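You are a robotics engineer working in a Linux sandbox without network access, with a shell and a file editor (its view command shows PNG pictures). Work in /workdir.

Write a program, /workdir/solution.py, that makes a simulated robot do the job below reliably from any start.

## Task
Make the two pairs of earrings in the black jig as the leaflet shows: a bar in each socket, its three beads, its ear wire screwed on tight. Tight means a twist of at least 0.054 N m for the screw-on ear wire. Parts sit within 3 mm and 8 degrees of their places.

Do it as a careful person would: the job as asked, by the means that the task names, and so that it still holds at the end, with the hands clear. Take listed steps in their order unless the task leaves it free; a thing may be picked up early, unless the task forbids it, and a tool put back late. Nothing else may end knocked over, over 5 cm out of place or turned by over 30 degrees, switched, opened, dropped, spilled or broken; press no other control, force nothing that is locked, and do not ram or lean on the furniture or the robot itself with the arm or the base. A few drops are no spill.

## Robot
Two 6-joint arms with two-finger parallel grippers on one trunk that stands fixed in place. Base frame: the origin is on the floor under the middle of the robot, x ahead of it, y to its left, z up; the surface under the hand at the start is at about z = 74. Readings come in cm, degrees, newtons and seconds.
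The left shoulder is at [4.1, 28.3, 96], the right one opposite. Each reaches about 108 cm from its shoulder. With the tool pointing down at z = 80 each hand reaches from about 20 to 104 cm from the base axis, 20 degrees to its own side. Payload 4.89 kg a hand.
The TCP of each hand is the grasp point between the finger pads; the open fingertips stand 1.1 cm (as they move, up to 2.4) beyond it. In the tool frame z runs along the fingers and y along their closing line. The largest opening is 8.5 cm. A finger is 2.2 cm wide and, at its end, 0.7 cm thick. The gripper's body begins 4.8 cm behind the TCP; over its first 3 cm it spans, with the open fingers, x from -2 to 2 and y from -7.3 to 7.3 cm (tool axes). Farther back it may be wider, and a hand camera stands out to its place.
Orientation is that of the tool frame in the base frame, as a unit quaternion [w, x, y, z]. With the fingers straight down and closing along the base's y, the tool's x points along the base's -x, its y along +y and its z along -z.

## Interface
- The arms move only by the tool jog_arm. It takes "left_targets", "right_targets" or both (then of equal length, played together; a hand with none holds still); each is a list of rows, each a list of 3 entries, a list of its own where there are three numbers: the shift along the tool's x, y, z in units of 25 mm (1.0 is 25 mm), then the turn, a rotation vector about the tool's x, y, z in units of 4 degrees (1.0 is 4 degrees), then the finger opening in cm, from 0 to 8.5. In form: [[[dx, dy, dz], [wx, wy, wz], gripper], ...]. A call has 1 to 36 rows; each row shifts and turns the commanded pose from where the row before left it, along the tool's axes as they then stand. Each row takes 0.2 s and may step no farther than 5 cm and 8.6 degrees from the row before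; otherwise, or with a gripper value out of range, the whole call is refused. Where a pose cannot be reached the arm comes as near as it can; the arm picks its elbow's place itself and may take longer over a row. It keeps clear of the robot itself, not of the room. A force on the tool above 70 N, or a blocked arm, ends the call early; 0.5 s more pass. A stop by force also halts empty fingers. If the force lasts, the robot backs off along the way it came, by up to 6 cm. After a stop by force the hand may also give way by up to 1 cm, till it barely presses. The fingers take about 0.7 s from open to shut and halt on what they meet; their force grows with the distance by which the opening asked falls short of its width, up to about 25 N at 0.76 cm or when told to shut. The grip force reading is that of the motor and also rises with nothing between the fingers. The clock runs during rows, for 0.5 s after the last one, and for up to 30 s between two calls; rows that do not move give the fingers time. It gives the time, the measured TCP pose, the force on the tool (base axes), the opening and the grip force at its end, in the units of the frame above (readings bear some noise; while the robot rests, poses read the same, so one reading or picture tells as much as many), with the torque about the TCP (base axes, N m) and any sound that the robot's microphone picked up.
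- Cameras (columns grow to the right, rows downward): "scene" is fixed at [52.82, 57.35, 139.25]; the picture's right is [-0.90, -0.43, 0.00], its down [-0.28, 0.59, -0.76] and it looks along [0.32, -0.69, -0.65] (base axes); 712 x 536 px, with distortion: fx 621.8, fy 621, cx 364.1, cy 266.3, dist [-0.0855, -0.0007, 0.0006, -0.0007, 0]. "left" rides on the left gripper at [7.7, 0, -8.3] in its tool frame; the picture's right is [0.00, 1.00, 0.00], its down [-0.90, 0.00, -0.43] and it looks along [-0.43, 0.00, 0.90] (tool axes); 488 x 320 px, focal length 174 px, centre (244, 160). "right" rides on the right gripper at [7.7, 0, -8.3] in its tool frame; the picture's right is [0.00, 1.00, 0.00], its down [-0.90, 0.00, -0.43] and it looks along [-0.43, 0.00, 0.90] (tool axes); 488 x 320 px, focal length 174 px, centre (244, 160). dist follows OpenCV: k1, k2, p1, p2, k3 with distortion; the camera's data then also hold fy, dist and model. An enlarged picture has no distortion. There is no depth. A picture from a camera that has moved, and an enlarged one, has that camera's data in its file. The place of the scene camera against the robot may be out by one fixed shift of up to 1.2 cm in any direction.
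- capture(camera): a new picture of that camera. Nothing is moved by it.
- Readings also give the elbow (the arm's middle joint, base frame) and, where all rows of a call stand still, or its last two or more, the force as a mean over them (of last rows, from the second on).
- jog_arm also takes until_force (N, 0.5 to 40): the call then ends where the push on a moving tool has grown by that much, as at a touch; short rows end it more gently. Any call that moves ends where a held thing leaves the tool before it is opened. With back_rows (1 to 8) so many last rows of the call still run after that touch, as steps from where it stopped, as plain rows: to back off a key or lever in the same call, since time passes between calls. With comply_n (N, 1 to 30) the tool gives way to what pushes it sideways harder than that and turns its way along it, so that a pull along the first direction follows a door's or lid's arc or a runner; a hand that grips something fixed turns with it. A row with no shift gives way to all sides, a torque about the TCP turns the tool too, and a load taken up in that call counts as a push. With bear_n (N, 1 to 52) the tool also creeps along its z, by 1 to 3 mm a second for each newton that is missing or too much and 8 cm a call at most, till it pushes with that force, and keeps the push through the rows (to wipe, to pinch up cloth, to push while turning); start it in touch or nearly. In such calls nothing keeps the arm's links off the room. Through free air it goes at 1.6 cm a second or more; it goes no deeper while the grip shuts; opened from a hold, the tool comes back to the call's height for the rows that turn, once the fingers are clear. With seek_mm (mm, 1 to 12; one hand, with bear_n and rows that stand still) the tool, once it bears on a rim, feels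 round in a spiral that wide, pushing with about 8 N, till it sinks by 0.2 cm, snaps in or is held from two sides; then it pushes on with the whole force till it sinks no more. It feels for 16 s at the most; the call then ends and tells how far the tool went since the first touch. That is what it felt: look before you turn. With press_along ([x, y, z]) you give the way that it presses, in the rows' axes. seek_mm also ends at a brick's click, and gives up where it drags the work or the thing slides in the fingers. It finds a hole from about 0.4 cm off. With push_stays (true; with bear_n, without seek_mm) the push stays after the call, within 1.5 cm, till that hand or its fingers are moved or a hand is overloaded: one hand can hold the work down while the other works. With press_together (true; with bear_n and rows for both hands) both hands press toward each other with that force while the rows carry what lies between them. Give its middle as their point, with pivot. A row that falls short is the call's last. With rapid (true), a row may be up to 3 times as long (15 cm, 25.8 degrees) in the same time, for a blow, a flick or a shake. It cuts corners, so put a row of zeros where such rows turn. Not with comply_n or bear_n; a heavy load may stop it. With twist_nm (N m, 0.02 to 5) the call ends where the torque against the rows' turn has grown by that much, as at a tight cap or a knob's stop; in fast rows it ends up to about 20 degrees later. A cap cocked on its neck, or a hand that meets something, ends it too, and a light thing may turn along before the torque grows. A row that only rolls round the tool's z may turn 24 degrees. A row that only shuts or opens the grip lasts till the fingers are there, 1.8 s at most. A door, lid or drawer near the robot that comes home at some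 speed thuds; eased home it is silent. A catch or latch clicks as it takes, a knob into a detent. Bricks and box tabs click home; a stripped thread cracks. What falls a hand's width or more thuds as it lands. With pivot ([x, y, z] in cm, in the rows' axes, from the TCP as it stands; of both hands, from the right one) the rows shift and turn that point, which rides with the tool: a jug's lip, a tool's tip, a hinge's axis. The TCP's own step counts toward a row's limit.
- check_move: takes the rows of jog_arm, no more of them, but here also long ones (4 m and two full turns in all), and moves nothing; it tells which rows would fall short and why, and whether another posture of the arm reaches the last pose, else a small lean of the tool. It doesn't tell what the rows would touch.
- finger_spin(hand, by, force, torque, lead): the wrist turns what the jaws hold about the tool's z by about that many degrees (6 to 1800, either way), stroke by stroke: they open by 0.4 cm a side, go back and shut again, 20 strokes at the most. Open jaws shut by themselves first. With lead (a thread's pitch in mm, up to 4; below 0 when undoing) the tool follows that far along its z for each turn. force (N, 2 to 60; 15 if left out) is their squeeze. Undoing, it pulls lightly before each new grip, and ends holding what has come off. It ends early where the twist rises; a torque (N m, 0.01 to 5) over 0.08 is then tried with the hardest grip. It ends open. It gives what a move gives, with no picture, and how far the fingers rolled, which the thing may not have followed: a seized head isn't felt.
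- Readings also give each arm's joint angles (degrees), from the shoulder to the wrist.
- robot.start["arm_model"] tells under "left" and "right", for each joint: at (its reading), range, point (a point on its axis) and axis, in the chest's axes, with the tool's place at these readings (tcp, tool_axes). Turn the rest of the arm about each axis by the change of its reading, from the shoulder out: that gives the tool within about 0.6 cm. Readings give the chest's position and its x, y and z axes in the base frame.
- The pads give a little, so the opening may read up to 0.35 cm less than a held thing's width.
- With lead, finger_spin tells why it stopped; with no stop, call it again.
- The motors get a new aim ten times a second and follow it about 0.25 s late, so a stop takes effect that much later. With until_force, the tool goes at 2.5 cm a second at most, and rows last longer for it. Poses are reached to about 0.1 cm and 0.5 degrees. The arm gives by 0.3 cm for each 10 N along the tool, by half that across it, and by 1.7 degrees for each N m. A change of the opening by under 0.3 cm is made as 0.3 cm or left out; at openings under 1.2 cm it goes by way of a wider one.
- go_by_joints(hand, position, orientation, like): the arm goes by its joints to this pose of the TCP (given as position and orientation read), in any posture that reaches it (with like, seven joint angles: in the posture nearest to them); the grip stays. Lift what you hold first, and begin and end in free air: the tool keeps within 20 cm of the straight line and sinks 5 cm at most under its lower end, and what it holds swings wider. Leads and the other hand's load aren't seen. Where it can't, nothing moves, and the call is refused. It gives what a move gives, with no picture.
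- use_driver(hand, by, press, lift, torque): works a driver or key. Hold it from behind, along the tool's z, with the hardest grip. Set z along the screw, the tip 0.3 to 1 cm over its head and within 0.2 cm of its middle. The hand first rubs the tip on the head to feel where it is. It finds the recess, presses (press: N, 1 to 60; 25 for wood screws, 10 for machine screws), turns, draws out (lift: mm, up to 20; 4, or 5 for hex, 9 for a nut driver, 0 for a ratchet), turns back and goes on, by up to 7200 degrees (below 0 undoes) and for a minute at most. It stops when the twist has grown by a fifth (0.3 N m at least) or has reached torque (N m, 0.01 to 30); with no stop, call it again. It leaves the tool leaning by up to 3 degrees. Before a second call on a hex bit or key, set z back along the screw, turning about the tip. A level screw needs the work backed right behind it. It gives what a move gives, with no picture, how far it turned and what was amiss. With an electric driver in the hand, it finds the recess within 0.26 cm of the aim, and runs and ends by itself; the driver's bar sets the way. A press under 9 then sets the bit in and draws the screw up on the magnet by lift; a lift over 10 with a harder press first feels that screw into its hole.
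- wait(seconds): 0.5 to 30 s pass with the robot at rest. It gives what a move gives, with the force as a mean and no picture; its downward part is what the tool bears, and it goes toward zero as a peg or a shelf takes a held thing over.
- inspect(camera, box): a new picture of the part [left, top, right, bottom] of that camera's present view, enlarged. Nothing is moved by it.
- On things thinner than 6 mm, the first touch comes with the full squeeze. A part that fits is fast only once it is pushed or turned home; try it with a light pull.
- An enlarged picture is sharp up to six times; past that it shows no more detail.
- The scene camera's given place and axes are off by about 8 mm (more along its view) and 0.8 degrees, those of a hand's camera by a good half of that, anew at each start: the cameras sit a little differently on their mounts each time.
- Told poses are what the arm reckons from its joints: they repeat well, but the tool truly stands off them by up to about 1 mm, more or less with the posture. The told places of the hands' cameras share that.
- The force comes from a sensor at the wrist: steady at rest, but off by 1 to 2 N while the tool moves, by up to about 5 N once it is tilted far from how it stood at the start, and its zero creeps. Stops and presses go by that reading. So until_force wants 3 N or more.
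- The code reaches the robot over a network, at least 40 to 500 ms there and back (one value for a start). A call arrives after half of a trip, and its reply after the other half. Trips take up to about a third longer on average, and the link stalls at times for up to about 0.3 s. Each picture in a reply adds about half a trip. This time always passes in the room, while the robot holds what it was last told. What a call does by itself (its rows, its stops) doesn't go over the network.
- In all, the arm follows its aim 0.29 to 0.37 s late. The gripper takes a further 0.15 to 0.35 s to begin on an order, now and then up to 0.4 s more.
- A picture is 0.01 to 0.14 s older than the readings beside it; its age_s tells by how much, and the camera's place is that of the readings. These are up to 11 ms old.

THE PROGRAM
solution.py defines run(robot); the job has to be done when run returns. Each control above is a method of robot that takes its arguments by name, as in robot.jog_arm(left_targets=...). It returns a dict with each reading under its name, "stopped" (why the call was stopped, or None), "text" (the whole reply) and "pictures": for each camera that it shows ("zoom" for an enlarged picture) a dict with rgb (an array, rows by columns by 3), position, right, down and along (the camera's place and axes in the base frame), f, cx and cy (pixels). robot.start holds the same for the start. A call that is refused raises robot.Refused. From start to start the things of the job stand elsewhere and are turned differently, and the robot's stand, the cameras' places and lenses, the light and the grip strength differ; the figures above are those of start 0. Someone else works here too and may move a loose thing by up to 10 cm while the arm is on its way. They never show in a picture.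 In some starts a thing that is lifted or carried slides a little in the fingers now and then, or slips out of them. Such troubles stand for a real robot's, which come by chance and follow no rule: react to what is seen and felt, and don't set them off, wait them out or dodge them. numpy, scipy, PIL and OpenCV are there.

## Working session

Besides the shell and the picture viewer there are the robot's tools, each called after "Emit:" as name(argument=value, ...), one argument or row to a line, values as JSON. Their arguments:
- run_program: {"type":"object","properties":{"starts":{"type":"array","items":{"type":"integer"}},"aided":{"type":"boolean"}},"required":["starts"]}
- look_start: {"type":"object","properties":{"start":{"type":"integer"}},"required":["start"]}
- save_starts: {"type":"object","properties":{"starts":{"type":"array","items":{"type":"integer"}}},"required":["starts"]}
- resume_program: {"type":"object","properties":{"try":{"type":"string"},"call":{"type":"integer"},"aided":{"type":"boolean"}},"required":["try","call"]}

Start 0 reads:
time_s: 0.0
left_position: [51.49, 22.2, 103.39]
left_orientation: [0.0, 0.0, 1.0, 0.0]
left_wrist_force: [0.0, 0.0, 0.0]
left_moment: [0.0, 0.0, 0.0]
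left_opening: 8.52
left_grip_force: 0.0
left_joint angles: [7.8, 0.1, 0.0, 106.0, 106.1, 90.0, 7.9]
left_elbow: [5.99, 41.3, 138.52]
right_position: [65.03, -35.93, 108.58]
right_orientation: [0.001, 0.0, 1.0, -0.002]
right_wrist_force: [0.0, 0.0, 0.0]
right_moment: [0.0, 0.0, 0.0]
right_opening: 8.52
right_grip_force: 0.0
right_joint angles: [-7.1, 12.0, 0.0, 85.0, 97.1, 90.2, -7.1]
right_elbow: [14.9, -42.41, 137.61]
chest position: [-0.01, -0.0, 95.99]
chest axes: [[1.0, 0.0, 0.0], [0.0, 1.0, 0.0], [0.0, 0.0, 1.0]]
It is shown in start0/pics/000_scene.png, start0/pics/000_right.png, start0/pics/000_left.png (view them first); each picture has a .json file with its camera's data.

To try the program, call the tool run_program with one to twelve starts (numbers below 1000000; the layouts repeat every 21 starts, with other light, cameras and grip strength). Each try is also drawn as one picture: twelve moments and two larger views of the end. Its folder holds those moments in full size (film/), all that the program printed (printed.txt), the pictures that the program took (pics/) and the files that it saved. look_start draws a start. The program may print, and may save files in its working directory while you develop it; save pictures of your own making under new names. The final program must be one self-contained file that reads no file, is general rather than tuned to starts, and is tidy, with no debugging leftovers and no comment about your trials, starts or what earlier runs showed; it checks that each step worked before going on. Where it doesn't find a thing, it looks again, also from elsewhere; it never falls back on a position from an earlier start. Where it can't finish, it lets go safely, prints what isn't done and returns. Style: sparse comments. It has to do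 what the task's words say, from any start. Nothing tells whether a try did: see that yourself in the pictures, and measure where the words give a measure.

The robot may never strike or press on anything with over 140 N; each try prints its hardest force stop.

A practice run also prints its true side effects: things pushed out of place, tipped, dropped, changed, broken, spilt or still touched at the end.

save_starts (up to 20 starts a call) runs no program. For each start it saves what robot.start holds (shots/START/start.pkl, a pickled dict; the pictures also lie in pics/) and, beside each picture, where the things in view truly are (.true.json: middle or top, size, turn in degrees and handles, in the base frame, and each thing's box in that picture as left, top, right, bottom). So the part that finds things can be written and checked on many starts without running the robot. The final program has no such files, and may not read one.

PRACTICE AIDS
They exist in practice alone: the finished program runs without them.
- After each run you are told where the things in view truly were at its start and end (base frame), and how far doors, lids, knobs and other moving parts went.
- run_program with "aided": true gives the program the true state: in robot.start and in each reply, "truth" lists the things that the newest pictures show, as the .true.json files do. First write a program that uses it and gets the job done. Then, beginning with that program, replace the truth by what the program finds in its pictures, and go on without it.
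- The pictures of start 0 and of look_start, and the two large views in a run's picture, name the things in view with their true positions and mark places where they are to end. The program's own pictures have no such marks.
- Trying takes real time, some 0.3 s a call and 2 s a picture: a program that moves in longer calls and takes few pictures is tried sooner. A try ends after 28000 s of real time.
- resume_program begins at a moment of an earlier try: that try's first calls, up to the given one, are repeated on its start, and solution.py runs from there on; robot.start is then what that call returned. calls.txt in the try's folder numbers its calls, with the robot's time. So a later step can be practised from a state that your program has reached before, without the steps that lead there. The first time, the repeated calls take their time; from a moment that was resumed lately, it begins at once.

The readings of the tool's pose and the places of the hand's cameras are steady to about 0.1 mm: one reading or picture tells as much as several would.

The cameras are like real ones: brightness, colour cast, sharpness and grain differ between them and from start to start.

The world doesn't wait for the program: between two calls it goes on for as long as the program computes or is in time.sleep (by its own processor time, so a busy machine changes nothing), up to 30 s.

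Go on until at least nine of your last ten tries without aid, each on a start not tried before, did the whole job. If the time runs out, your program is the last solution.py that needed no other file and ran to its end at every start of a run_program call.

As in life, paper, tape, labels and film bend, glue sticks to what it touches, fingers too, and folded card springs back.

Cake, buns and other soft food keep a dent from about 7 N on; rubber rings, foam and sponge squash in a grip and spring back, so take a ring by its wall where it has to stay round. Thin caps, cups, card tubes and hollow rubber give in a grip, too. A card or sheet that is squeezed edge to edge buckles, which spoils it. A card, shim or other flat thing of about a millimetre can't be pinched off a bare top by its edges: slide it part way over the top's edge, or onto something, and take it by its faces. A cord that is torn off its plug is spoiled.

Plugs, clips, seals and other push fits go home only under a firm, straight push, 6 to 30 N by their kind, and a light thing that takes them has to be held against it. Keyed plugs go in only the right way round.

```bash
cd /workdir && ls -laR . | head -50 && cat start0/pics/*.json && nproc && free -g && python3 -V && pip list 2>/dev/null | head -60
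```

```text
.:
total 16
drwxr-xr-x  4 agent agent 4096 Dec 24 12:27 .
drwxr-xr-x 22 root  root  4096 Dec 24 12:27 ..
drwxr-xr-x  2 agent agent 4096 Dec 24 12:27 pics
drwxr-xr-x  3 agent agent 4096 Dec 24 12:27 start0

./pics:
total 8
drwxr-xr-x 2 agent agent 4096 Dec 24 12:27 .
drwxr-xr-x 4 agent agent 4096 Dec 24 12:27 ..

./start0:
total 12
drwxr-xr-x 3 agent agent 4096 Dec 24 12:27 .
drwxr-xr-x 4 agent agent 4096 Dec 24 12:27 ..
drwxr-xr-x 2 agent agent 4096 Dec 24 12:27 pics

./start0/pics:
total 1028
drwxr-xr-x 2 agent agent   4096 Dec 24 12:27 .
drwxr-xr-x 3 agent agent   4096 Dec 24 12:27 ..
-rw-r--r-- 1 agent agent    191 Jan  1  1970 000_left.json
-rw-r--r-- 1 agent agent 191697 Jan  1  1970 000_left.png
-rw-r--r-- 1 agent agent    195 Jan  1  1970 000_right.json
-rw-r--r-- 1 agent agent 228538 Jan  1  1970 000_right.png
-rw-r--r-- 1 agent agent    276 Jan  1  1970 000_scene.json
-rw-r--r-- 1 agent agent 610034 Jan  1  1970 000_scene.png
{"position": [43.7, 22.2, 111.68], "right": [-0.0002, 1.0, 0.0002], "down": [0.9031, 0.0001, 0.4293], "along": [0.4293, 0.0003, -0.9031], "f": 174.5, "cx": 244.0, "cy": 160.0, "age_s": 0.049}{"position": [57.38, -35.89, 116.8], "right": [-0.0006, 1.0, -0.0031], "down": [0.9025, 0.0018, 0.4307], "along": [0.4307, -0.0026, -0.9025], "f": 174.5, "cx": 244.0, "cy": 160.0, "age_s": 0.034}{"position": [52.82, 57.35, 139.25], "right": [-0.9045, -0.4264, 0.0], "down": [-0.2774, 0.5884, -0.7595], "along": [0.3239, -0.687, -0.6505], "f": 621.8, "cx": 364.1, "cy": 266.3, "fy": 621.0, "dist": [-0.0855, -0.0007, 0.0006, -0.0007, 0], "model": "radial", "age_s": 0.069}2
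               total        used        free      shared  buff/cache   available
Mem:               3           0           3           0           0           3
Swap:              0           0           0
Python 3.13.15
```

View /workdir/start0/pics/000_scene.png

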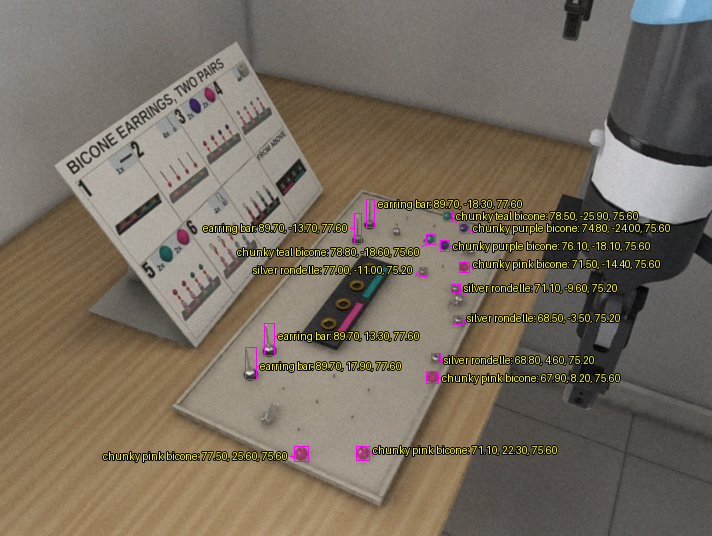

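View /workdir/start0/pics/000_left.png

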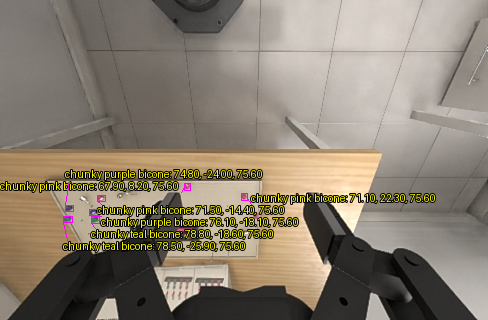

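View /workdir/start0/pics/000_right.png

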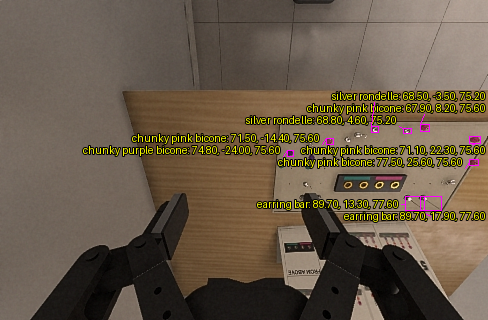

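Emit:
save_starts(
  starts=[0,1,2,3,4,5,6,7,8,9,10,11,12,13,14,15,16,17,18,19],
)

```text
shots/0: start.pkl, pics/000_scene.true.json, pics/000_right.true.json, pics/000_left.true.json
shots/1: start.pkl, pics/000_scene.true.json, pics/000_right.true.json, pics/000_left.true.json
shots/2: start.pkl, pics/000_scene.true.json, pics/000_right.true.json, pics/000_left.true.json
shots/3: start.pkl, pics/000_scene.true.json, pics/000_right.true.json, pics/000_left.true.json
shots/4: start.pkl, pics/000_scene.true.json, pics/000_right.true.json, pics/000_left.true.json
shots/5: start.pkl, pics/000_scene.true.json, pics/000_right.true.json, pics/000_left.true.json
shots/6: start.pkl, pics/000_scene.true.json, pics/000_right.true.json, pics/000_left.true.json
shots/7: start.pkl, pics/000_scene.true.json, pics/000_right.true.json, pics/000_left.true.json
shots/8: start.pkl, pics/000_scene.true.json, pics/000_right.true.json, pics/000_left.true.json
shots/9: start.pkl, pics/000_scene.true.json, pics/000_right.true.json, pics/000_left.true.json
shots/10: start.pkl, pics/000_scene.true.json, pics/000_right.true.json, pics/000_left.true.json
shots/11: start.pkl, pics/000_scene.true.json, pics/000_right.true.json, pics/000_left.true.json
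shots/12: start.pkl, pics/000_scene.true.json, pics/000_right.true.json, pics/000_left.true.json
shots/13: start.pkl, pics/000_scene.true.json, pics/000_right.true.json, pics/000_left.true.json
shots/14: start.pkl, pics/000_scene.true.json, pics/000_right.true.json, pics/000_left.true.json
shots/15: start.pkl, pics/000_scene.true.json, pics/000_right.true.json, pics/000_left.true.json
shots/16: start.pkl, pics/000_scene.true.json, pics/000_right.true.json, pics/000_left.true.json
shots/17: start.pkl, pics/000_scene.true.json, pics/000_right.true.json, pics/000_left.true.json
shots/18: start.pkl, pics/000_scene.true.json, pics/000_right.true.json, pics/000_left.true.json
shots/19: start.pkl, pics/000_scene.true.json, pics/000_right.true.json, pics/000_left.true.json
```

```bash
cd /workdir && ls -R shots/0; for f in shots/0/pics/*.true.json; do echo $f; cat $f; echo; done; python3 -c "
import pickle
s=pickle.load(open('shots/0/start.pkl','rb'))
for k,v in s.items():
    if k=='pictures':
        for c,p in v.items(): print(c,{a:(b if a!='rgb' else b.shape) for a,b in p.items()})
    else: print(k,repr(v))
"; python3 -c "import cv2,scipy,numpy,PIL;print(cv2.__version__,scipy.__version__,numpy.__version__,PIL.__version__)"; python3 -c "import matplotlib"; python3 -c "import torch"; python3 -c "import sklearn"; which gcc g++ cc
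```

```text
shots/0:
pics
start.pkl

shots/0/pics:
000_left.json
000_left.png
000_left.true.json
000_right.json
000_right.png
000_right.true.json
000_scene.json
000_scene.png
000_scene.true.json
shots/0/pics/000_left.true.json
{"time_s": 0.0, "things": [{"name": "earring bar", "centre": [89.7, 13.3, 77.6], "size": [1.2, 1.4, 5.6], "yaw": -90.0, "tilt": 0, "foot_top_z": [74.8, 80.4]}, {"name": "chunky pink bicone", "centre": [71.5, -14.4, 75.6], "size": [1.6, 1.6, 1.6], "yaw": -132.0, "tilt": 0, "foot_top_z": [74.8, 76.4], "box": [97, 195, 105, 201]}, {"name": "silver rondelle", "centre": [68.8, 4.6, 75.2], "size": [1.2, 1.2, 0.8], "yaw": 131.0, "tilt": 0, "foot_top_z": [74.8, 75.6]}, {"name": "chunky pink bicone", "centre": [67.9, 8.2, 75.6], "size": [1.6, 1.6, 1.6], "yaw": -91.0, "tilt": 6, "foot_top_z": [74.7, 76.5], "box": [184, 183, 190, 190]}, {"name": "earring bar", "centre": [89.7, 17.9, 77.6], "size": [1.2, 1.4, 5.6], "yaw": -90.0, "tilt": 0, "foot_top_z": [74.8, 80.4]}, {"name": "chunky pink bicone", "centre": [71.1, 22.3, 75.6], "size": [1.6, 1.6, 1.6], "yaw": -90.0, "tilt": 0, "foot_top_z": [74.8, 76.4], "box": [241, 193, 247, 200]}, {"name": "silver rondelle", "centre": [71.1, -9.6, 75.2], "size": [1.2, 1.2, 0.8], "yaw": -53.0, "tilt": 0, "foot_top_z": [74.8, 75.6]}, {"name": "chunky pink bicone", "centre": [77.5, 25.6, 75.6], "size": [1.6, 1.6, 1.6], "yaw": 67.0, "tilt": 5, "foot_top_z": [74.7, 76.5]}, {"name": "earring bar", "centre": [89.7, -13.7, 77.6], "size": [1.2, 1.4, 5.6], "yaw": -90.0, "tilt": 0, "foot_top_z": [74.8, 80.4]}, {"name": "chunky purple bicone", "centre": [76.1, -18.1, 75.6], "size": [1.6, 1.6, 1.6], "yaw": -170.0, "tilt": 0, "foot_top_z": [74.8, 76.4], "box": [89, 209, 97, 215]}, {"name": "silver rondelle", "centre": [68.5, -3.5, 75.2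], "size": [1.2, 1.2, 0.8], "yaw": -107.0, "tilt": 0, "foot_top_z": [74.8, 75.6]}, {"name": "chunky teal bicone", "centre": [78.8, -18.6, 75.6], "size": [1.6, 1.6, 1.6], "yaw": -8.0, "tilt": 0, "foot_top_z": [74.8, 76.4], "box": [91, 216, 99, 223]}, {"name": "earring bar", "centre": [89.7, -18.3, 77.6], "size": [1.2, 1.4, 5.6], "yaw": -90.0, "tilt": 0, "foot_top_z": [74.8, 80.4]}, {"name": "chunky purple bicone", "centre": [74.8, -24.0, 75.6], "size": [1.6, 1.6, 1.6], "yaw": 104.0, "tilt": 0, "foot_top_z": [74.8, 76.4], "box": [65, 205, 73, 211]}, {"name": "silver rondelle", "centre": [77.0, -11.0, 75.2], "size": [1.2, 1.2, 0.8], "yaw": 98.0, "tilt": 0, "foot_top_z": [74.8, 75.6]}, {"name": "chunky teal bicone", "centre": [78.5, -25.9, 75.6], "size": [1.6, 1.6, 1.6], "yaw": 82.0, "tilt": 0, "foot_top_z": [74.8, 76.4], "box": [63, 216, 72, 222]}]}
shots/0/pics/000_right.true.json
{"time_s": 0.0, "things": [{"name": "earring bar", "centre": [89.7, 13.3, 77.6], "size": [1.2, 1.4, 5.6], "yaw": -90.0, "tilt": 0, "foot_top_z": [74.8, 80.4], "box": [405, 196, 424, 210]}, {"name": "chunky pink bicone", "centre": [71.5, -14.4, 75.6], "size": [1.6, 1.6, 1.6], "yaw": -132.0, "tilt": 0, "foot_top_z": [74.8, 76.4], "box": [326, 138, 333, 144]}, {"name": "silver rondelle", "centre": [68.8, 4.6, 75.2], "size": [1.2, 1.2, 0.8], "yaw": 131.0, "tilt": 0, "foot_top_z": [74.8, 75.6], "box": [403, 128, 411, 133]}, {"name": "chunky pink bicone", "centre": [67.9, 8.2, 75.6], "size": [1.6, 1.6, 1.6], "yaw": -91.0, "tilt": 6, "foot_top_z": [74.7, 76.5], "box": [420, 124, 429, 131]}, {"name": "earring bar", "centre": [89.7, 17.9, 77.6], "size": [1.2, 1.4, 5.6], "yaw": -90.0, "tilt": 0, "foot_top_z": [74.8, 80.4], "box": [420, 196, 441, 210]}, {"name": "chunky pink bicone", "centre": [71.1, 22.3,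 75.6], "size": [1.6, 1.6, 1.6], "yaw": -90.0, "tilt": 0, "foot_top_z": [74.8, 76.4], "box": [469, 136, 480, 143]}, {"name": "silver rondelle", "centre": [71.1, -9.6, 75.2], "size": [1.2, 1.2, 0.8], "yaw": -53.0, "tilt": 0, "foot_top_z": [74.8, 75.6]}, {"name": "chunky pink bicone", "centre": [77.5, 25.6, 75.6], "size": [1.6, 1.6, 1.6], "yaw": 67.0, "tilt": 5, "foot_top_z": [74.7, 76.5], "box": [469, 159, 478, 165]}, {"name": "earring bar", "centre": [89.7, -13.7, 77.6], "size": [1.2, 1.4, 5.6], "yaw": -90.0, "tilt": 0, "foot_top_z": [74.8, 80.4]}, {"name": "chunky purple bicone", "centre": [76.1, -18.1, 75.6], "size": [1.6, 1.6, 1.6], "yaw": -170.0, "tilt": 0, "foot_top_z": [74.8, 76.4]}, {"name": "silver rondelle", "centre": [68.5, -3.5, 75.2], "size": [1.2, 1.2, 0.8], "yaw": -107.0, "tilt": 0, "foot_top_z": [74.8, 75.6], "box": [371, 126, 378, 132]}, {"name": "chunky teal bicone", "centre": [78.8, -18.6, 75.6], "size": [1.6, 1.6, 1.6], "yaw": -8.0, "tilt": 0, "foot_top_z": [74.8, 76.4]}, {"name": "earring bar", "centre": [89.7, -18.3, 77.6], "size": [1.2, 1.4, 5.6], "yaw": -90.0, "tilt": 0, "foot_top_z": [74.8, 80.4]}, {"name": "chunky purple bicone", "centre": [74.8, -24.0, 75.6], "size": [1.6, 1.6, 1.6], "yaw": 104.0, "tilt": 0, "foot_top_z": [74.8, 76.4], "box": [287, 150, 293, 156]}, {"name": "silver rondelle", "centre": [77.0, -11.0, 75.2], "size": [1.2, 1.2, 0.8], "yaw": 98.0, "tilt": 0, "foot_top_z": [74.8, 75.6]}, {"name": "chunky teal bicone", "centre": [78.5, -25.9, 75.6], "size": [1.6, 1.6, 1.6], "yaw": 82.0, "tilt": 0, "foot_top_z": [74.8, 76.4]}]}
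shots/0/pics/000_scene.true.json
{"time_s": 0.0, "things": [{"name": "earring bar", "centre": [89.7, 13.3, 77.6], "size": [1.2, 1.4, 5.6], "yaw": -90.0, "tilt": 0, "foot_top_z": [74.8, 80.4], "box": [264, 323, 274, 355]}, {"name": "chunky pink bicone", "centre": [71.5, -14.4, 75.6], "size": [1.6, 1.6, 1.6], "yaw": -132.0, "tilt": 0, "foot_top_z": [74.8, 76.4], "box": [459, 262, 469, 272]}, {"name": "silver rondelle", "centre": [68.8, 4.6, 75.2], "size": [1.2, 1.2, 0.8], "yaw": 131.0, "tilt": 0, "foot_top_z": [74.8, 75.6], "box": [431, 353, 440, 363]}, {"name": "chunky pink bicone", "centre": [67.9, 8.2, 75.6], "size": [1.6, 1.6, 1.6], "yaw": -91.0, "tilt": 6, "foot_top_z": [74.7, 76.5], "box": [426, 371, 438, 383]}, {"name": "earring bar", "centre": [89.7, 17.9, 77.6], "size": [1.2, 1.4, 5.6], "yaw": -90.0, "tilt": 0, "foot_top_z": [74.8, 80.4], "box": [245, 347, 256, 379]}, {"name": "chunky pink bicone", "centre": [71.1, 22.3, 75.6], "size": [1.6, 1.6, 1.6], "yaw": -90.0, "tilt": 0, "foot_top_z": [74.8, 76.4], "box": [356, 446, 369, 460]}, {"name": "silver rondelle", "centre": [71.1, -9.6, 75.2], "size": [1.2, 1.2, 0.8], "yaw": -53.0, "tilt": 0, "foot_top_z": [74.8, 75.6], "box": [451, 284, 460, 292]}, {"name": "chunky pink bicone", "centre": [77.5, 25.6, 75.6], "size": [1.6, 1.6, 1.6], "yaw": 67.0, "tilt": 5, "foot_top_z": [74.7, 76.5], "box": [294, 446, 308, 461]}, {"name": "earring bar", "centre": [89.7, -13.7, 77.6], "size": [1.2, 1.4, 5.6], "yaw": -90.0, "tilt": 0, "foot_top_z": [74.8, 80.4], "box": [354, 213, 361, 243]}, {"name": "chunky purple bicone", "centre": [76.1, -18.1, 75.6], "size": [1.6, 1.6, 1.6], "yaw": -170.0, "tilt": 0, "foot_top_z": [74.8, 76.4], "box": [440, 240, 449, 251]}, {"name": "silver rondelle", "centre": [68.5, -3.5, 75.2], "size": [1.2, 1.2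, 0.8], "yaw": -107.0, "tilt": 0, "foot_top_z": [74.8, 75.6], "box": [453, 315, 463, 324]}, {"name": "chunky teal bicone", "centre": [78.8, -18.6, 75.6], "size": [1.6, 1.6, 1.6], "yaw": -8.0, "tilt": 0, "foot_top_z": [74.8, 76.4], "box": [426, 234, 435, 244]}, {"name": "earring bar", "centre": [89.7, -18.3, 77.6], "size": [1.2, 1.4, 5.6], "yaw": -90.0, "tilt": 0, "foot_top_z": [74.8, 80.4], "box": [366, 199, 374, 227]}, {"name": "chunky purple bicone", "centre": [74.8, -24.0, 75.6], "size": [1.6, 1.6, 1.6], "yaw": 104.0, "tilt": 0, "foot_top_z": [74.8, 76.4], "box": [459, 223, 469, 233]}, {"name": "silver rondelle", "centre": [77.0, -11.0, 75.2], "size": [1.2, 1.2, 0.8], "yaw": 98.0, "tilt": 0, "foot_top_z": [74.8, 75.6], "box": [419, 267, 427, 276]}, {"name": "chunky teal bicone", "centre": [78.5, -25.9, 75.6], "size": [1.6, 1.6, 1.6], "yaw": 82.0, "tilt": 0, "foot_top_z": [74.8, 76.4], "box": [443, 211, 452, 221]}]}
stopped None
text 'time_s: 0.0\nleft_position: [51.49, 22.2, 103.39]\nleft_orientation: [0.0, 0.0, 1.0, 0.0]\nleft_wrist_force: [0.0, 0.0, 0.0]\nleft_moment: [0.0, 0.0, 0.0]\nleft_opening: 8.52\nleft_grip_force: 0.0\nleft_joint angles: [7.8, 0.1, 0.0, 106.0, 106.1, 90.0, 7.9]\nleft_elbow: [5.99, 41.3, 138.52]\nright_position: [65.03, -35.93, 108.58]\nright_orientation: [0.001, 0.0, 1.0, -0.002]\nright_wrist_force: [0.0, 0.0, 0.0]\nright_moment: [0.0, 0.0, 0.0]\nright_opening: 8.52\nright_grip_force: 0.0\nright_joint angles: [-7.1, 12.0, 0.0, 85.0, 97.1, 90.2, -7.1]\nright_elbow: [14.9, -42.41, 137.61]\nchest position: [-0.01, -0.0, 95.99]\nchest axes: [[1.0, 0.0, 0.0], [0.0, 1.0, 0.0], [0.0, 0.0, 1.0]]'
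time_s 0.0
left_position [51.49, 22.2, 103.39]
left_orientation [0.0, 0.0, 1.0, 0.0]
left_wrist_force [0.0, 0.0, 0.0]
left_moment [0.0, 0.0, 0.0]
left_opening 8.52
left_grip_force 0.0
left_joint angles [7.8, 0.1, 0.0, 106.0, 106.1, 90.0, 7.9]
left_elbow [5.99, 41.3, 138.52]
right_position [65.03, -35.93, 108.58]
right_orientation [0.001, 0.0, 1.0, -0.002]
right_wrist_force [0.0, 0.0, 0.0]
right_moment [0.0, 0.0, 0.0]
right_opening 8.52
right_grip_force 0.0
right_joint angles [-7.1, 12.0, 0.0, 85.0, 97.1, 90.2, -7.1]
right_elbow [14.9, -42.41, 137.61]
chest position [-0.01, -0.0, 95.99]
chest axes [[1.0, 0.0, 0.0], [0.0, 1.0, 0.0], [0.0, 0.0, 1.0]]
scene {'position': array([ 52.82,  57.35, 139.25]), 'right': array([-0.9045, -0.4264,  0.    ]), 'down': array([-0.2774,  0.5884, -0.7595]), 'along': array([ 0.3239, -0.687 , -0.6505]), 'f': 621.8, 'cx': 364.1, 'cy': 266.3, 'fy': 621.0, 'dist': array([-0.0855, -0.0007,  0.0006, -0.0007,  0.    ]), 'model': 'radial', 'age_s': 0.069, 'rgb': (536, 712, 3)}
right {'position': array([ 57.38, -35.89, 116.8 ]), 'right': array([-6.0e-04,  1.0e+00, -3.1e-03]), 'down': array([0.9025, 0.0018, 0.4307]), 'along': array([ 0.4307, -0.0026, -0.9025]), 'f': 174.5, 'cx': 244.0, 'cy': 160.0, 'age_s': 0.034, 'rgb': (320, 488, 3)}
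left {'position': array([ 43.7 ,  22.2 , 111.68]), 'right': array([-2.e-04,  1.e+00,  2.e-04]), 'down': array([9.031e-01, 1.000e-04, 4.293e-01]), 'along': array([ 4.293e-01,  3.000e-04, -9.031e-01]), 'f': 174.5, 'cx': 244.0, 'cy': 160.0, 'age_s': 0.049, 'rgb': (320, 488, 3)}
arm_model {'left': {'at': [7.85, 0.14, 0.0, 106.01, 106.15, 90.0, 7.86], 'range': [[-170.0, 170.0], [-95.0, 112.0], [0.0, 0.0], [2.0, 164.0], [-66.0, 273.0], [-170.0, 170.0], [-175.0, 175.0]], 'point': [[6.0, 42.0, 0.0], [4.12, 28.33, 0.0], [4.12, 28.33, 0.0], [6.01, 41.29, 42.5], [43.31, 36.15, 31.59], [41.58, 23.57, 31.59], [51.48, 22.2, 21.59]], 'axis': [[0.0, 0.0, -1.0], [0.1366, 0.9906, 0.0], [0.0, 0.0, 0.0], [0.1366, 0.9906, 0.0], [-0.1366, -0.9906, 0.0], [0.9906, -0.1366, -0.0001], [0.0001, 0.0, 1.0]], 'slides': [False, False, False, False, False, False, False], 'tcp': [51.48, 22.2, 7.39], 'tool_axes': [[-1.0, -0.0001, 0.0001], [-0.0001, 1.0, 0.0], [-0.0001, 0.0, -1.0]]}, 'right': {'at': [-7.1, 12.05, 0.0, 84.97, 97.13, 90.18, -7.12], 'range': [[-170.0, 170.0], [-95.0, 112.0], [0.0, 0.0], [2.0, 164.0], [-66.0, 273.0], [-170.0, 170.0], [-175.0, 175.0]], 'point': [[6.0, -42.0, 0.0], [7.71, -28.31, 0.0], [7.71, -28.31, 0.0], [14.89, -42.4, 41.56], [53.5, -47.21, 36.77], [55.07, -34.61, 36.77], [65.01, -35.88, 26.79]], 'axis': [[0.0, 0.0, 1.0], [0.1236, 0.9923, 0.0], [0.0, 0.0, 0.0], [0.1236, 0.9923, 0.0], [-0.1236, -0.9923, 0.0], [-0.9923, 0.1236, -0.0019], [0.0015, -0.0033, -1.0]], 'slides': [False, False, False, False, False, False, False], 'tcp': [65.03, -35.92, 12.59], 'tool_axes': [[-1.0, -0.0005, -0.0015], [-0.0005, 1.0, -0.0033], [0.0015, -0.0033, -1.0]]}}
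4.12.0 1.16.1 2.3.5 12.3.0Traceback (most recent call last):
  File "<string>", line 1, in <module>
    import matplotlib
ModuleNotFoundError: No module named 'matplotlib'
Traceback (most recent call last):
  File "<string>", line 1, in <module>
    import torch
ModuleNotFoundError: No module named 'torch'
Traceback (most recent call last):
  File "<string>", line 1, in <module>
    import sklearn
ModuleNotFoundError: No module named 'sklearn'
which: no gcc in (/usr/local/sbin:/usr/local/bin:/usr/sbin:/usr/bin:/sbin:/bin)
which: no g++ in (/usr/local/sbin:/usr/local/bin:/usr/sbin:/usr/bin:/sbin:/bin)
which: no cc in (/usr/local/sbin:/usr/local/bin:/usr/sbin:/usr/bin:/sbin:/bin)
```

Emit:
save_starts(
  starts=[20],
)

```text
shots/20: start.pkl, pics/000_scene.true.json, pics/000_right.true.json, pics/000_left.true.json
```

```bash
cd /workdir && mkdir -p w && cat > w/mont.py <<'E'
import sys, cv2, numpy as np
def mont(files, cols, out, scale=1.0):
    ims=[cv2.imread(f) if isinstance(f,str) else f for f in files]
    if scale!=1: ims=[cv2.resize(i,None,fx=scale,fy=scale,interpolation=cv2.INTER_AREA if scale<1 else cv2.INTER_CUBIC) for i in ims]
    h=max(i.shape[0] for i in ims); w=max(i.shape[1] for i in ims)
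    rows=(len(ims)+cols-1)//cols
    M=np.zeros((rows*h,cols*w,3),np.uint8)
    for k,i in enumerate(ims):
        M[k//cols*h:k//cols*h+i.shape[0],k%cols*w:k%cols*w+i.shape[1]]=i
    cv2.imwrite(out,M)
if __name__=='__main__':
    mont(sys.argv[4:],int(sys.argv[2]),sys.argv[1],float(sys.argv[3]))
E
python3 w/mont.py w/m1.png 3 0.9 shots/{0,1,2,3,4,5}/pics/000_scene.png
python3 - <<'E'
import json,pickle,collections
for s in range(21):
    T={}
    for c in ['scene','left','right']:
        for t in json.load(open(f'shots/{s}/pics/000_{c}.true.json'))['things']:
            T[(t['name'],tuple(t['centre']))]=t
    st=pickle.load(open(f'shots/{s}/start.pkl','rb'))
    print(s,dict(collections.Counter(k[0].replace('chunky ','') for k in T)))
    import numpy as np
    C=np.array([k[1] for k in T])
    print('    ',C.min(0),C.max(0),st['left_position'],st['right_position'],st['pictures']['scene']['position'],st['chest position'])
E
```

```text
0 {'earring bar': 4, 'pink bicone': 4, 'silver rondelle': 4, 'purple bicone': 2, 'teal bicone': 2}
     [ 67.9 -25.9  75.2] [89.7 25.6 77.6] [51.49, 22.2, 103.39] [65.03, -35.93, 108.58] [ 52.82  57.35 139.25] [-0.01, -0.0, 95.99]
1 {'earring bar': 4, 'pink bicone': 4, 'silver rondelle': 4, 'purple bicone': 2, 'teal bicone': 2}
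     [ 65.4 -33.7  74.4] [92.9 28.7 77.6] [52.69, 19.07, 108.31] [53.44, -16.97, 98.74] [ 51.02  61.26 138.01] [0.0, -0.01, 96.0]
2 {'earring bar': 4, 'pink bicone': 4, 'silver rondelle': 4, 'purple bicone': 2, 'teal bicone': 2}
     [ 65.3 -33.5  74.4] [90.6 23.8 77.6] [57.95, 24.01, 105.92] [66.35, -25.23, 107.57] [ 66.31  65.28 131.66] [0.0, -0.01, 96.01]
3 {'earring bar': 4, 'pink bicone': 4, 'silver rondelle': 4, 'purple bicone': 2, 'teal bicone': 2}
     [ 65.2 -34.1  74.8] [89.7 23.6 77.6] [60.53, 22.37, 109.33] [70.7, -29.24, 102.15] [ 17.47 -53.59 107.32] [0.0, -0.0, 96.0]
4 {'earring bar': 4, 'pink bicone': 4, 'silver rondelle': 4, 'purple bicone': 2, 'teal bicone': 2}
     [ 65.3 -20.2  74.8] [89.7 33.1 77.6] [55.4, 29.11, 104.1] [63.69, -22.86, 98.95] [ 61.78   5.3  169.49] [-0.01, -0.02, 95.99]
5 {'earring bar': 4, 'pink bicone': 4, 'silver rondelle': 4, 'purple bicone': 2, 'teal bicone': 2}
     [ 70.4 -43.9  74.8] [90.6 18.6 77.6] [53.86, 15.6, 100.28] [63.1, -30.09, 105.09] [ 57.52  -1.24 171.2 ] [-0.02, -0.01, 96.01]
6 {'earring bar': 4, 'pink bicone': 4, 'silver rondelle': 4, 'purple bicone': 2, 'teal bicone': 2}
     [ 68.  -32.4  74.4] [89.7 28.4 77.6] [60.55, 21.86, 108.04] [54.22, -26.87, 107.49] [ 53.19   3.99 168.82] [0.01, -0.01, 96.0]
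7 {'earring bar': 4, 'pink bicone': 4, 'silver rondelle': 4, 'purple bicone': 2, 'teal bicone': 2}
     [ 61.4 -33.6  74.7] [89.7 28.4 77.6] [61.43, 28.18, 98.9] [71.8, -27.01, 98.98] [ 60.79  -2.92 169.82] [0.0, 0.01, 96.01]
8 {'earring bar': 4, 'pink bicone': 4, 'silver rondelle': 4, 'purple bicone': 2, 'teal bicone': 2}
     [ 65.3 -32.8  74.4] [90.  29.7 77.6] [66.41, 26.09, 101.18] [50.62, -24.23, 105.3] [ 60.61  -6.04 172.65] [0.0, 0.0, 96.03]
9 {'earring bar': 4, 'pink bicone': 4, 'silver rondelle': 4, 'purple bicone': 2, 'teal bicone': 2}
     [ 65.5 -30.9  74.4] [89.9 23.  77.6] [61.28, 28.56, 101.74] [70.96, -28.61, 98.76] [ 26.38  54.49 108.49] [0.0, 0.02, 96.01]
10 {'earring bar': 4, 'pink bicone': 4, 'silver rondelle': 4, 'purple bicone': 2, 'teal bicone': 2}
     [ 73.  -43.5  74.4] [97.2 18.2 77.6] [61.94, 22.32, 100.21] [58.7, -31.8, 103.51] [ 64.12  -8.19 173.34] [-0.01, 0.01, 96.02]
11 {'earring bar': 4, 'pink bicone': 4, 'silver rondelle': 4, 'purple bicone': 2, 'teal bicone': 2}
     [ 62.5 -34.2  74.7] [89.7 12.9 77.6] [52.74, 19.01, 101.51] [56.72, -30.33, 107.07] [ 65.45  54.57 142.01] [0.0, 0.0, 95.99]
12 {'earring bar': 4, 'pink bicone': 4, 'silver rondelle': 4, 'purple bicone': 2, 'teal bicone': 2}
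     [ 46.4 -19.7  74.8] [107.    4.7  77.6] [50.61, 24.1, 102.4] [58.96, -22.93, 102.53] [ 81.44 -30.66 166.78] [0.01, 0.0, 95.99]
13 {'earring bar': 4, 'pink bicone': 4, 'silver rondelle': 4, 'purple bicone': 2, 'teal bicone': 2}
     [ 62.7 -34.1  74.4] [93.8 28.5 77.6] [58.28, 23.28, 106.08] [64.28, -29.33, 100.8] [ 61.45  -6.27 172.92] [0.0, 0.0, 96.0]
14 {'earring bar': 4, 'pink bicone': 4, 'silver rondelle': 4, 'purple bicone': 2, 'teal bicone': 2}
     [ 62.5 -32.5  74.4] [89.7 28.6 77.6] [64.37, 18.12, 103.45] [58.97, -27.66, 98.86] [ 61.05 -13.33 168.82] [0.0, 0.01, 96.01]
15 {'earring bar': 4, 'pink bicone': 4, 'silver rondelle': 4, 'purple bicone': 2, 'teal bicone': 2}
     [ 65.4 -24.5  74.4] [89.7 30.6 77.6] [52.22, 20.4, 106.76] [66.67, -23.79, 100.22] [ 54.43  66.31 131.46] [0.0, 0.0, 96.0]
16 {'earring bar': 4, 'pink bicone': 4, 'silver rondelle': 4, 'purple bicone': 2, 'teal bicone': 2}
     [ 64.6 -34.   74.4] [94.2 28.7 77.6] [55.66, 23.96, 106.75] [66.6, -30.02, 99.9] [ 61.39 -13.09 170.85] [-0.0, 0.02, 96.0]
17 {'earring bar': 4, 'pink bicone': 4, 'silver rondelle': 4, 'purple bicone': 2, 'teal bicone': 2}
     [ 62.6 -33.4  74.4] [93.  25.5 77.6] [56.71, 21.83, 100.6] [51.75, -21.55, 107.1] [ 59.78  21.24 164.26] [-0.02, 0.0, 95.99]
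18 {'earring bar': 4, 'pink bicone': 4, 'silver rondelle': 4, 'purple bicone': 2, 'teal bicone': 2}
     [ 65.4 -37.8  74.4] [89.7 22.7 77.6] [71.2, 33.35, 101.73] [60.46, -30.08, 102.45] [ 61.97  -1.13 172.96] [-0.02, 0.01, 96.0]
19 {'earring bar': 4, 'pink bicone': 4, 'silver rondelle': 4, 'purple bicone': 2, 'teal bicone': 2}
     [ 62.9 -43.9  74.4] [89.7  8.6 77.6] [65.11, 16.43, 103.46] [49.74, -25.82, 109.44] [ 52.98   4.74 168.28] [0.01, 0.01, 96.02]
20 {'earring bar': 4, 'pink bicone': 4, 'silver rondelle': 4, 'purple bicone': 2, 'teal bicone': 2}
     [ 63.  -32.9  74.4] [89.7 28.  77.6] [68.27, 33.78, 101.96] [61.0, -24.62, 104.61] [ 51.6    3.54 167.55] [-0.01, 0.03, 96.0]
```

View /workdir/w/m1.png

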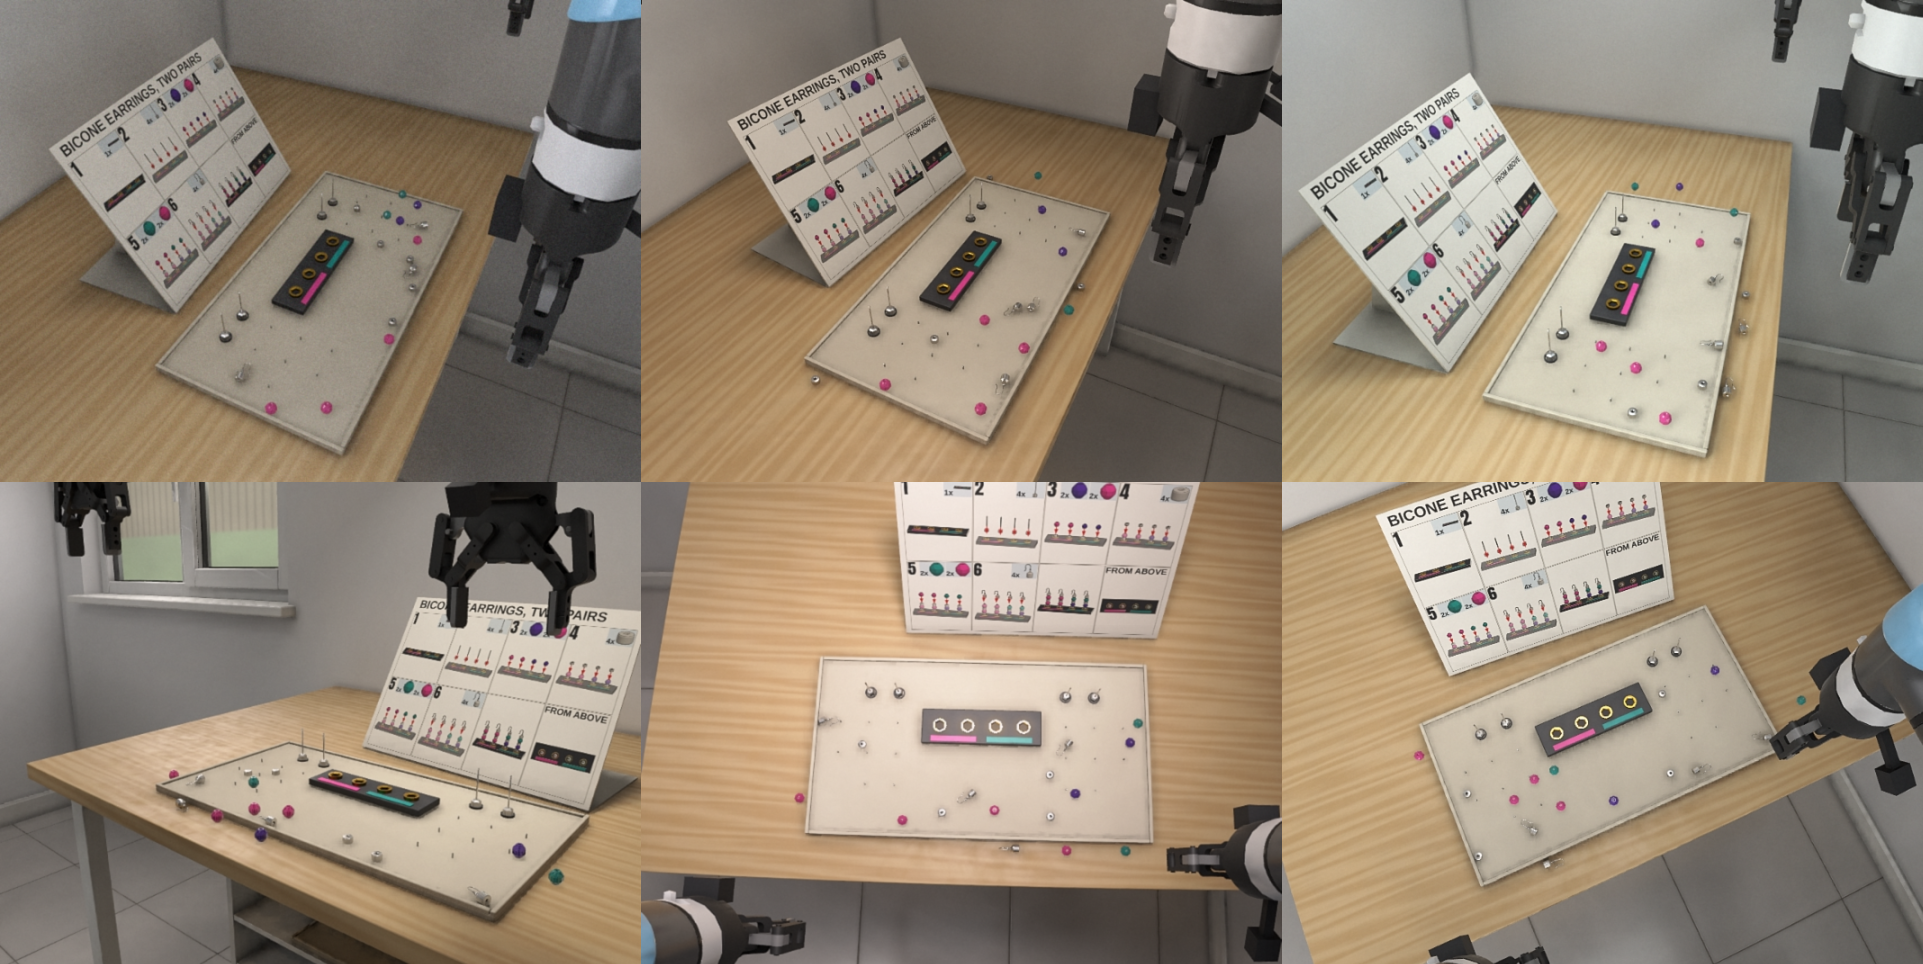

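```bash
cd /workdir && python3 w/mont.py w/m1.png 3 0.9 shots/{6,7,8,9,10,11,12,13,14}/pics/000_scene.png; python3 w/mont.py w/m2.png 3 0.9 shots/{15,16,17,18,19,20}/pics/000_scene.png
```

```text
(no output)
```

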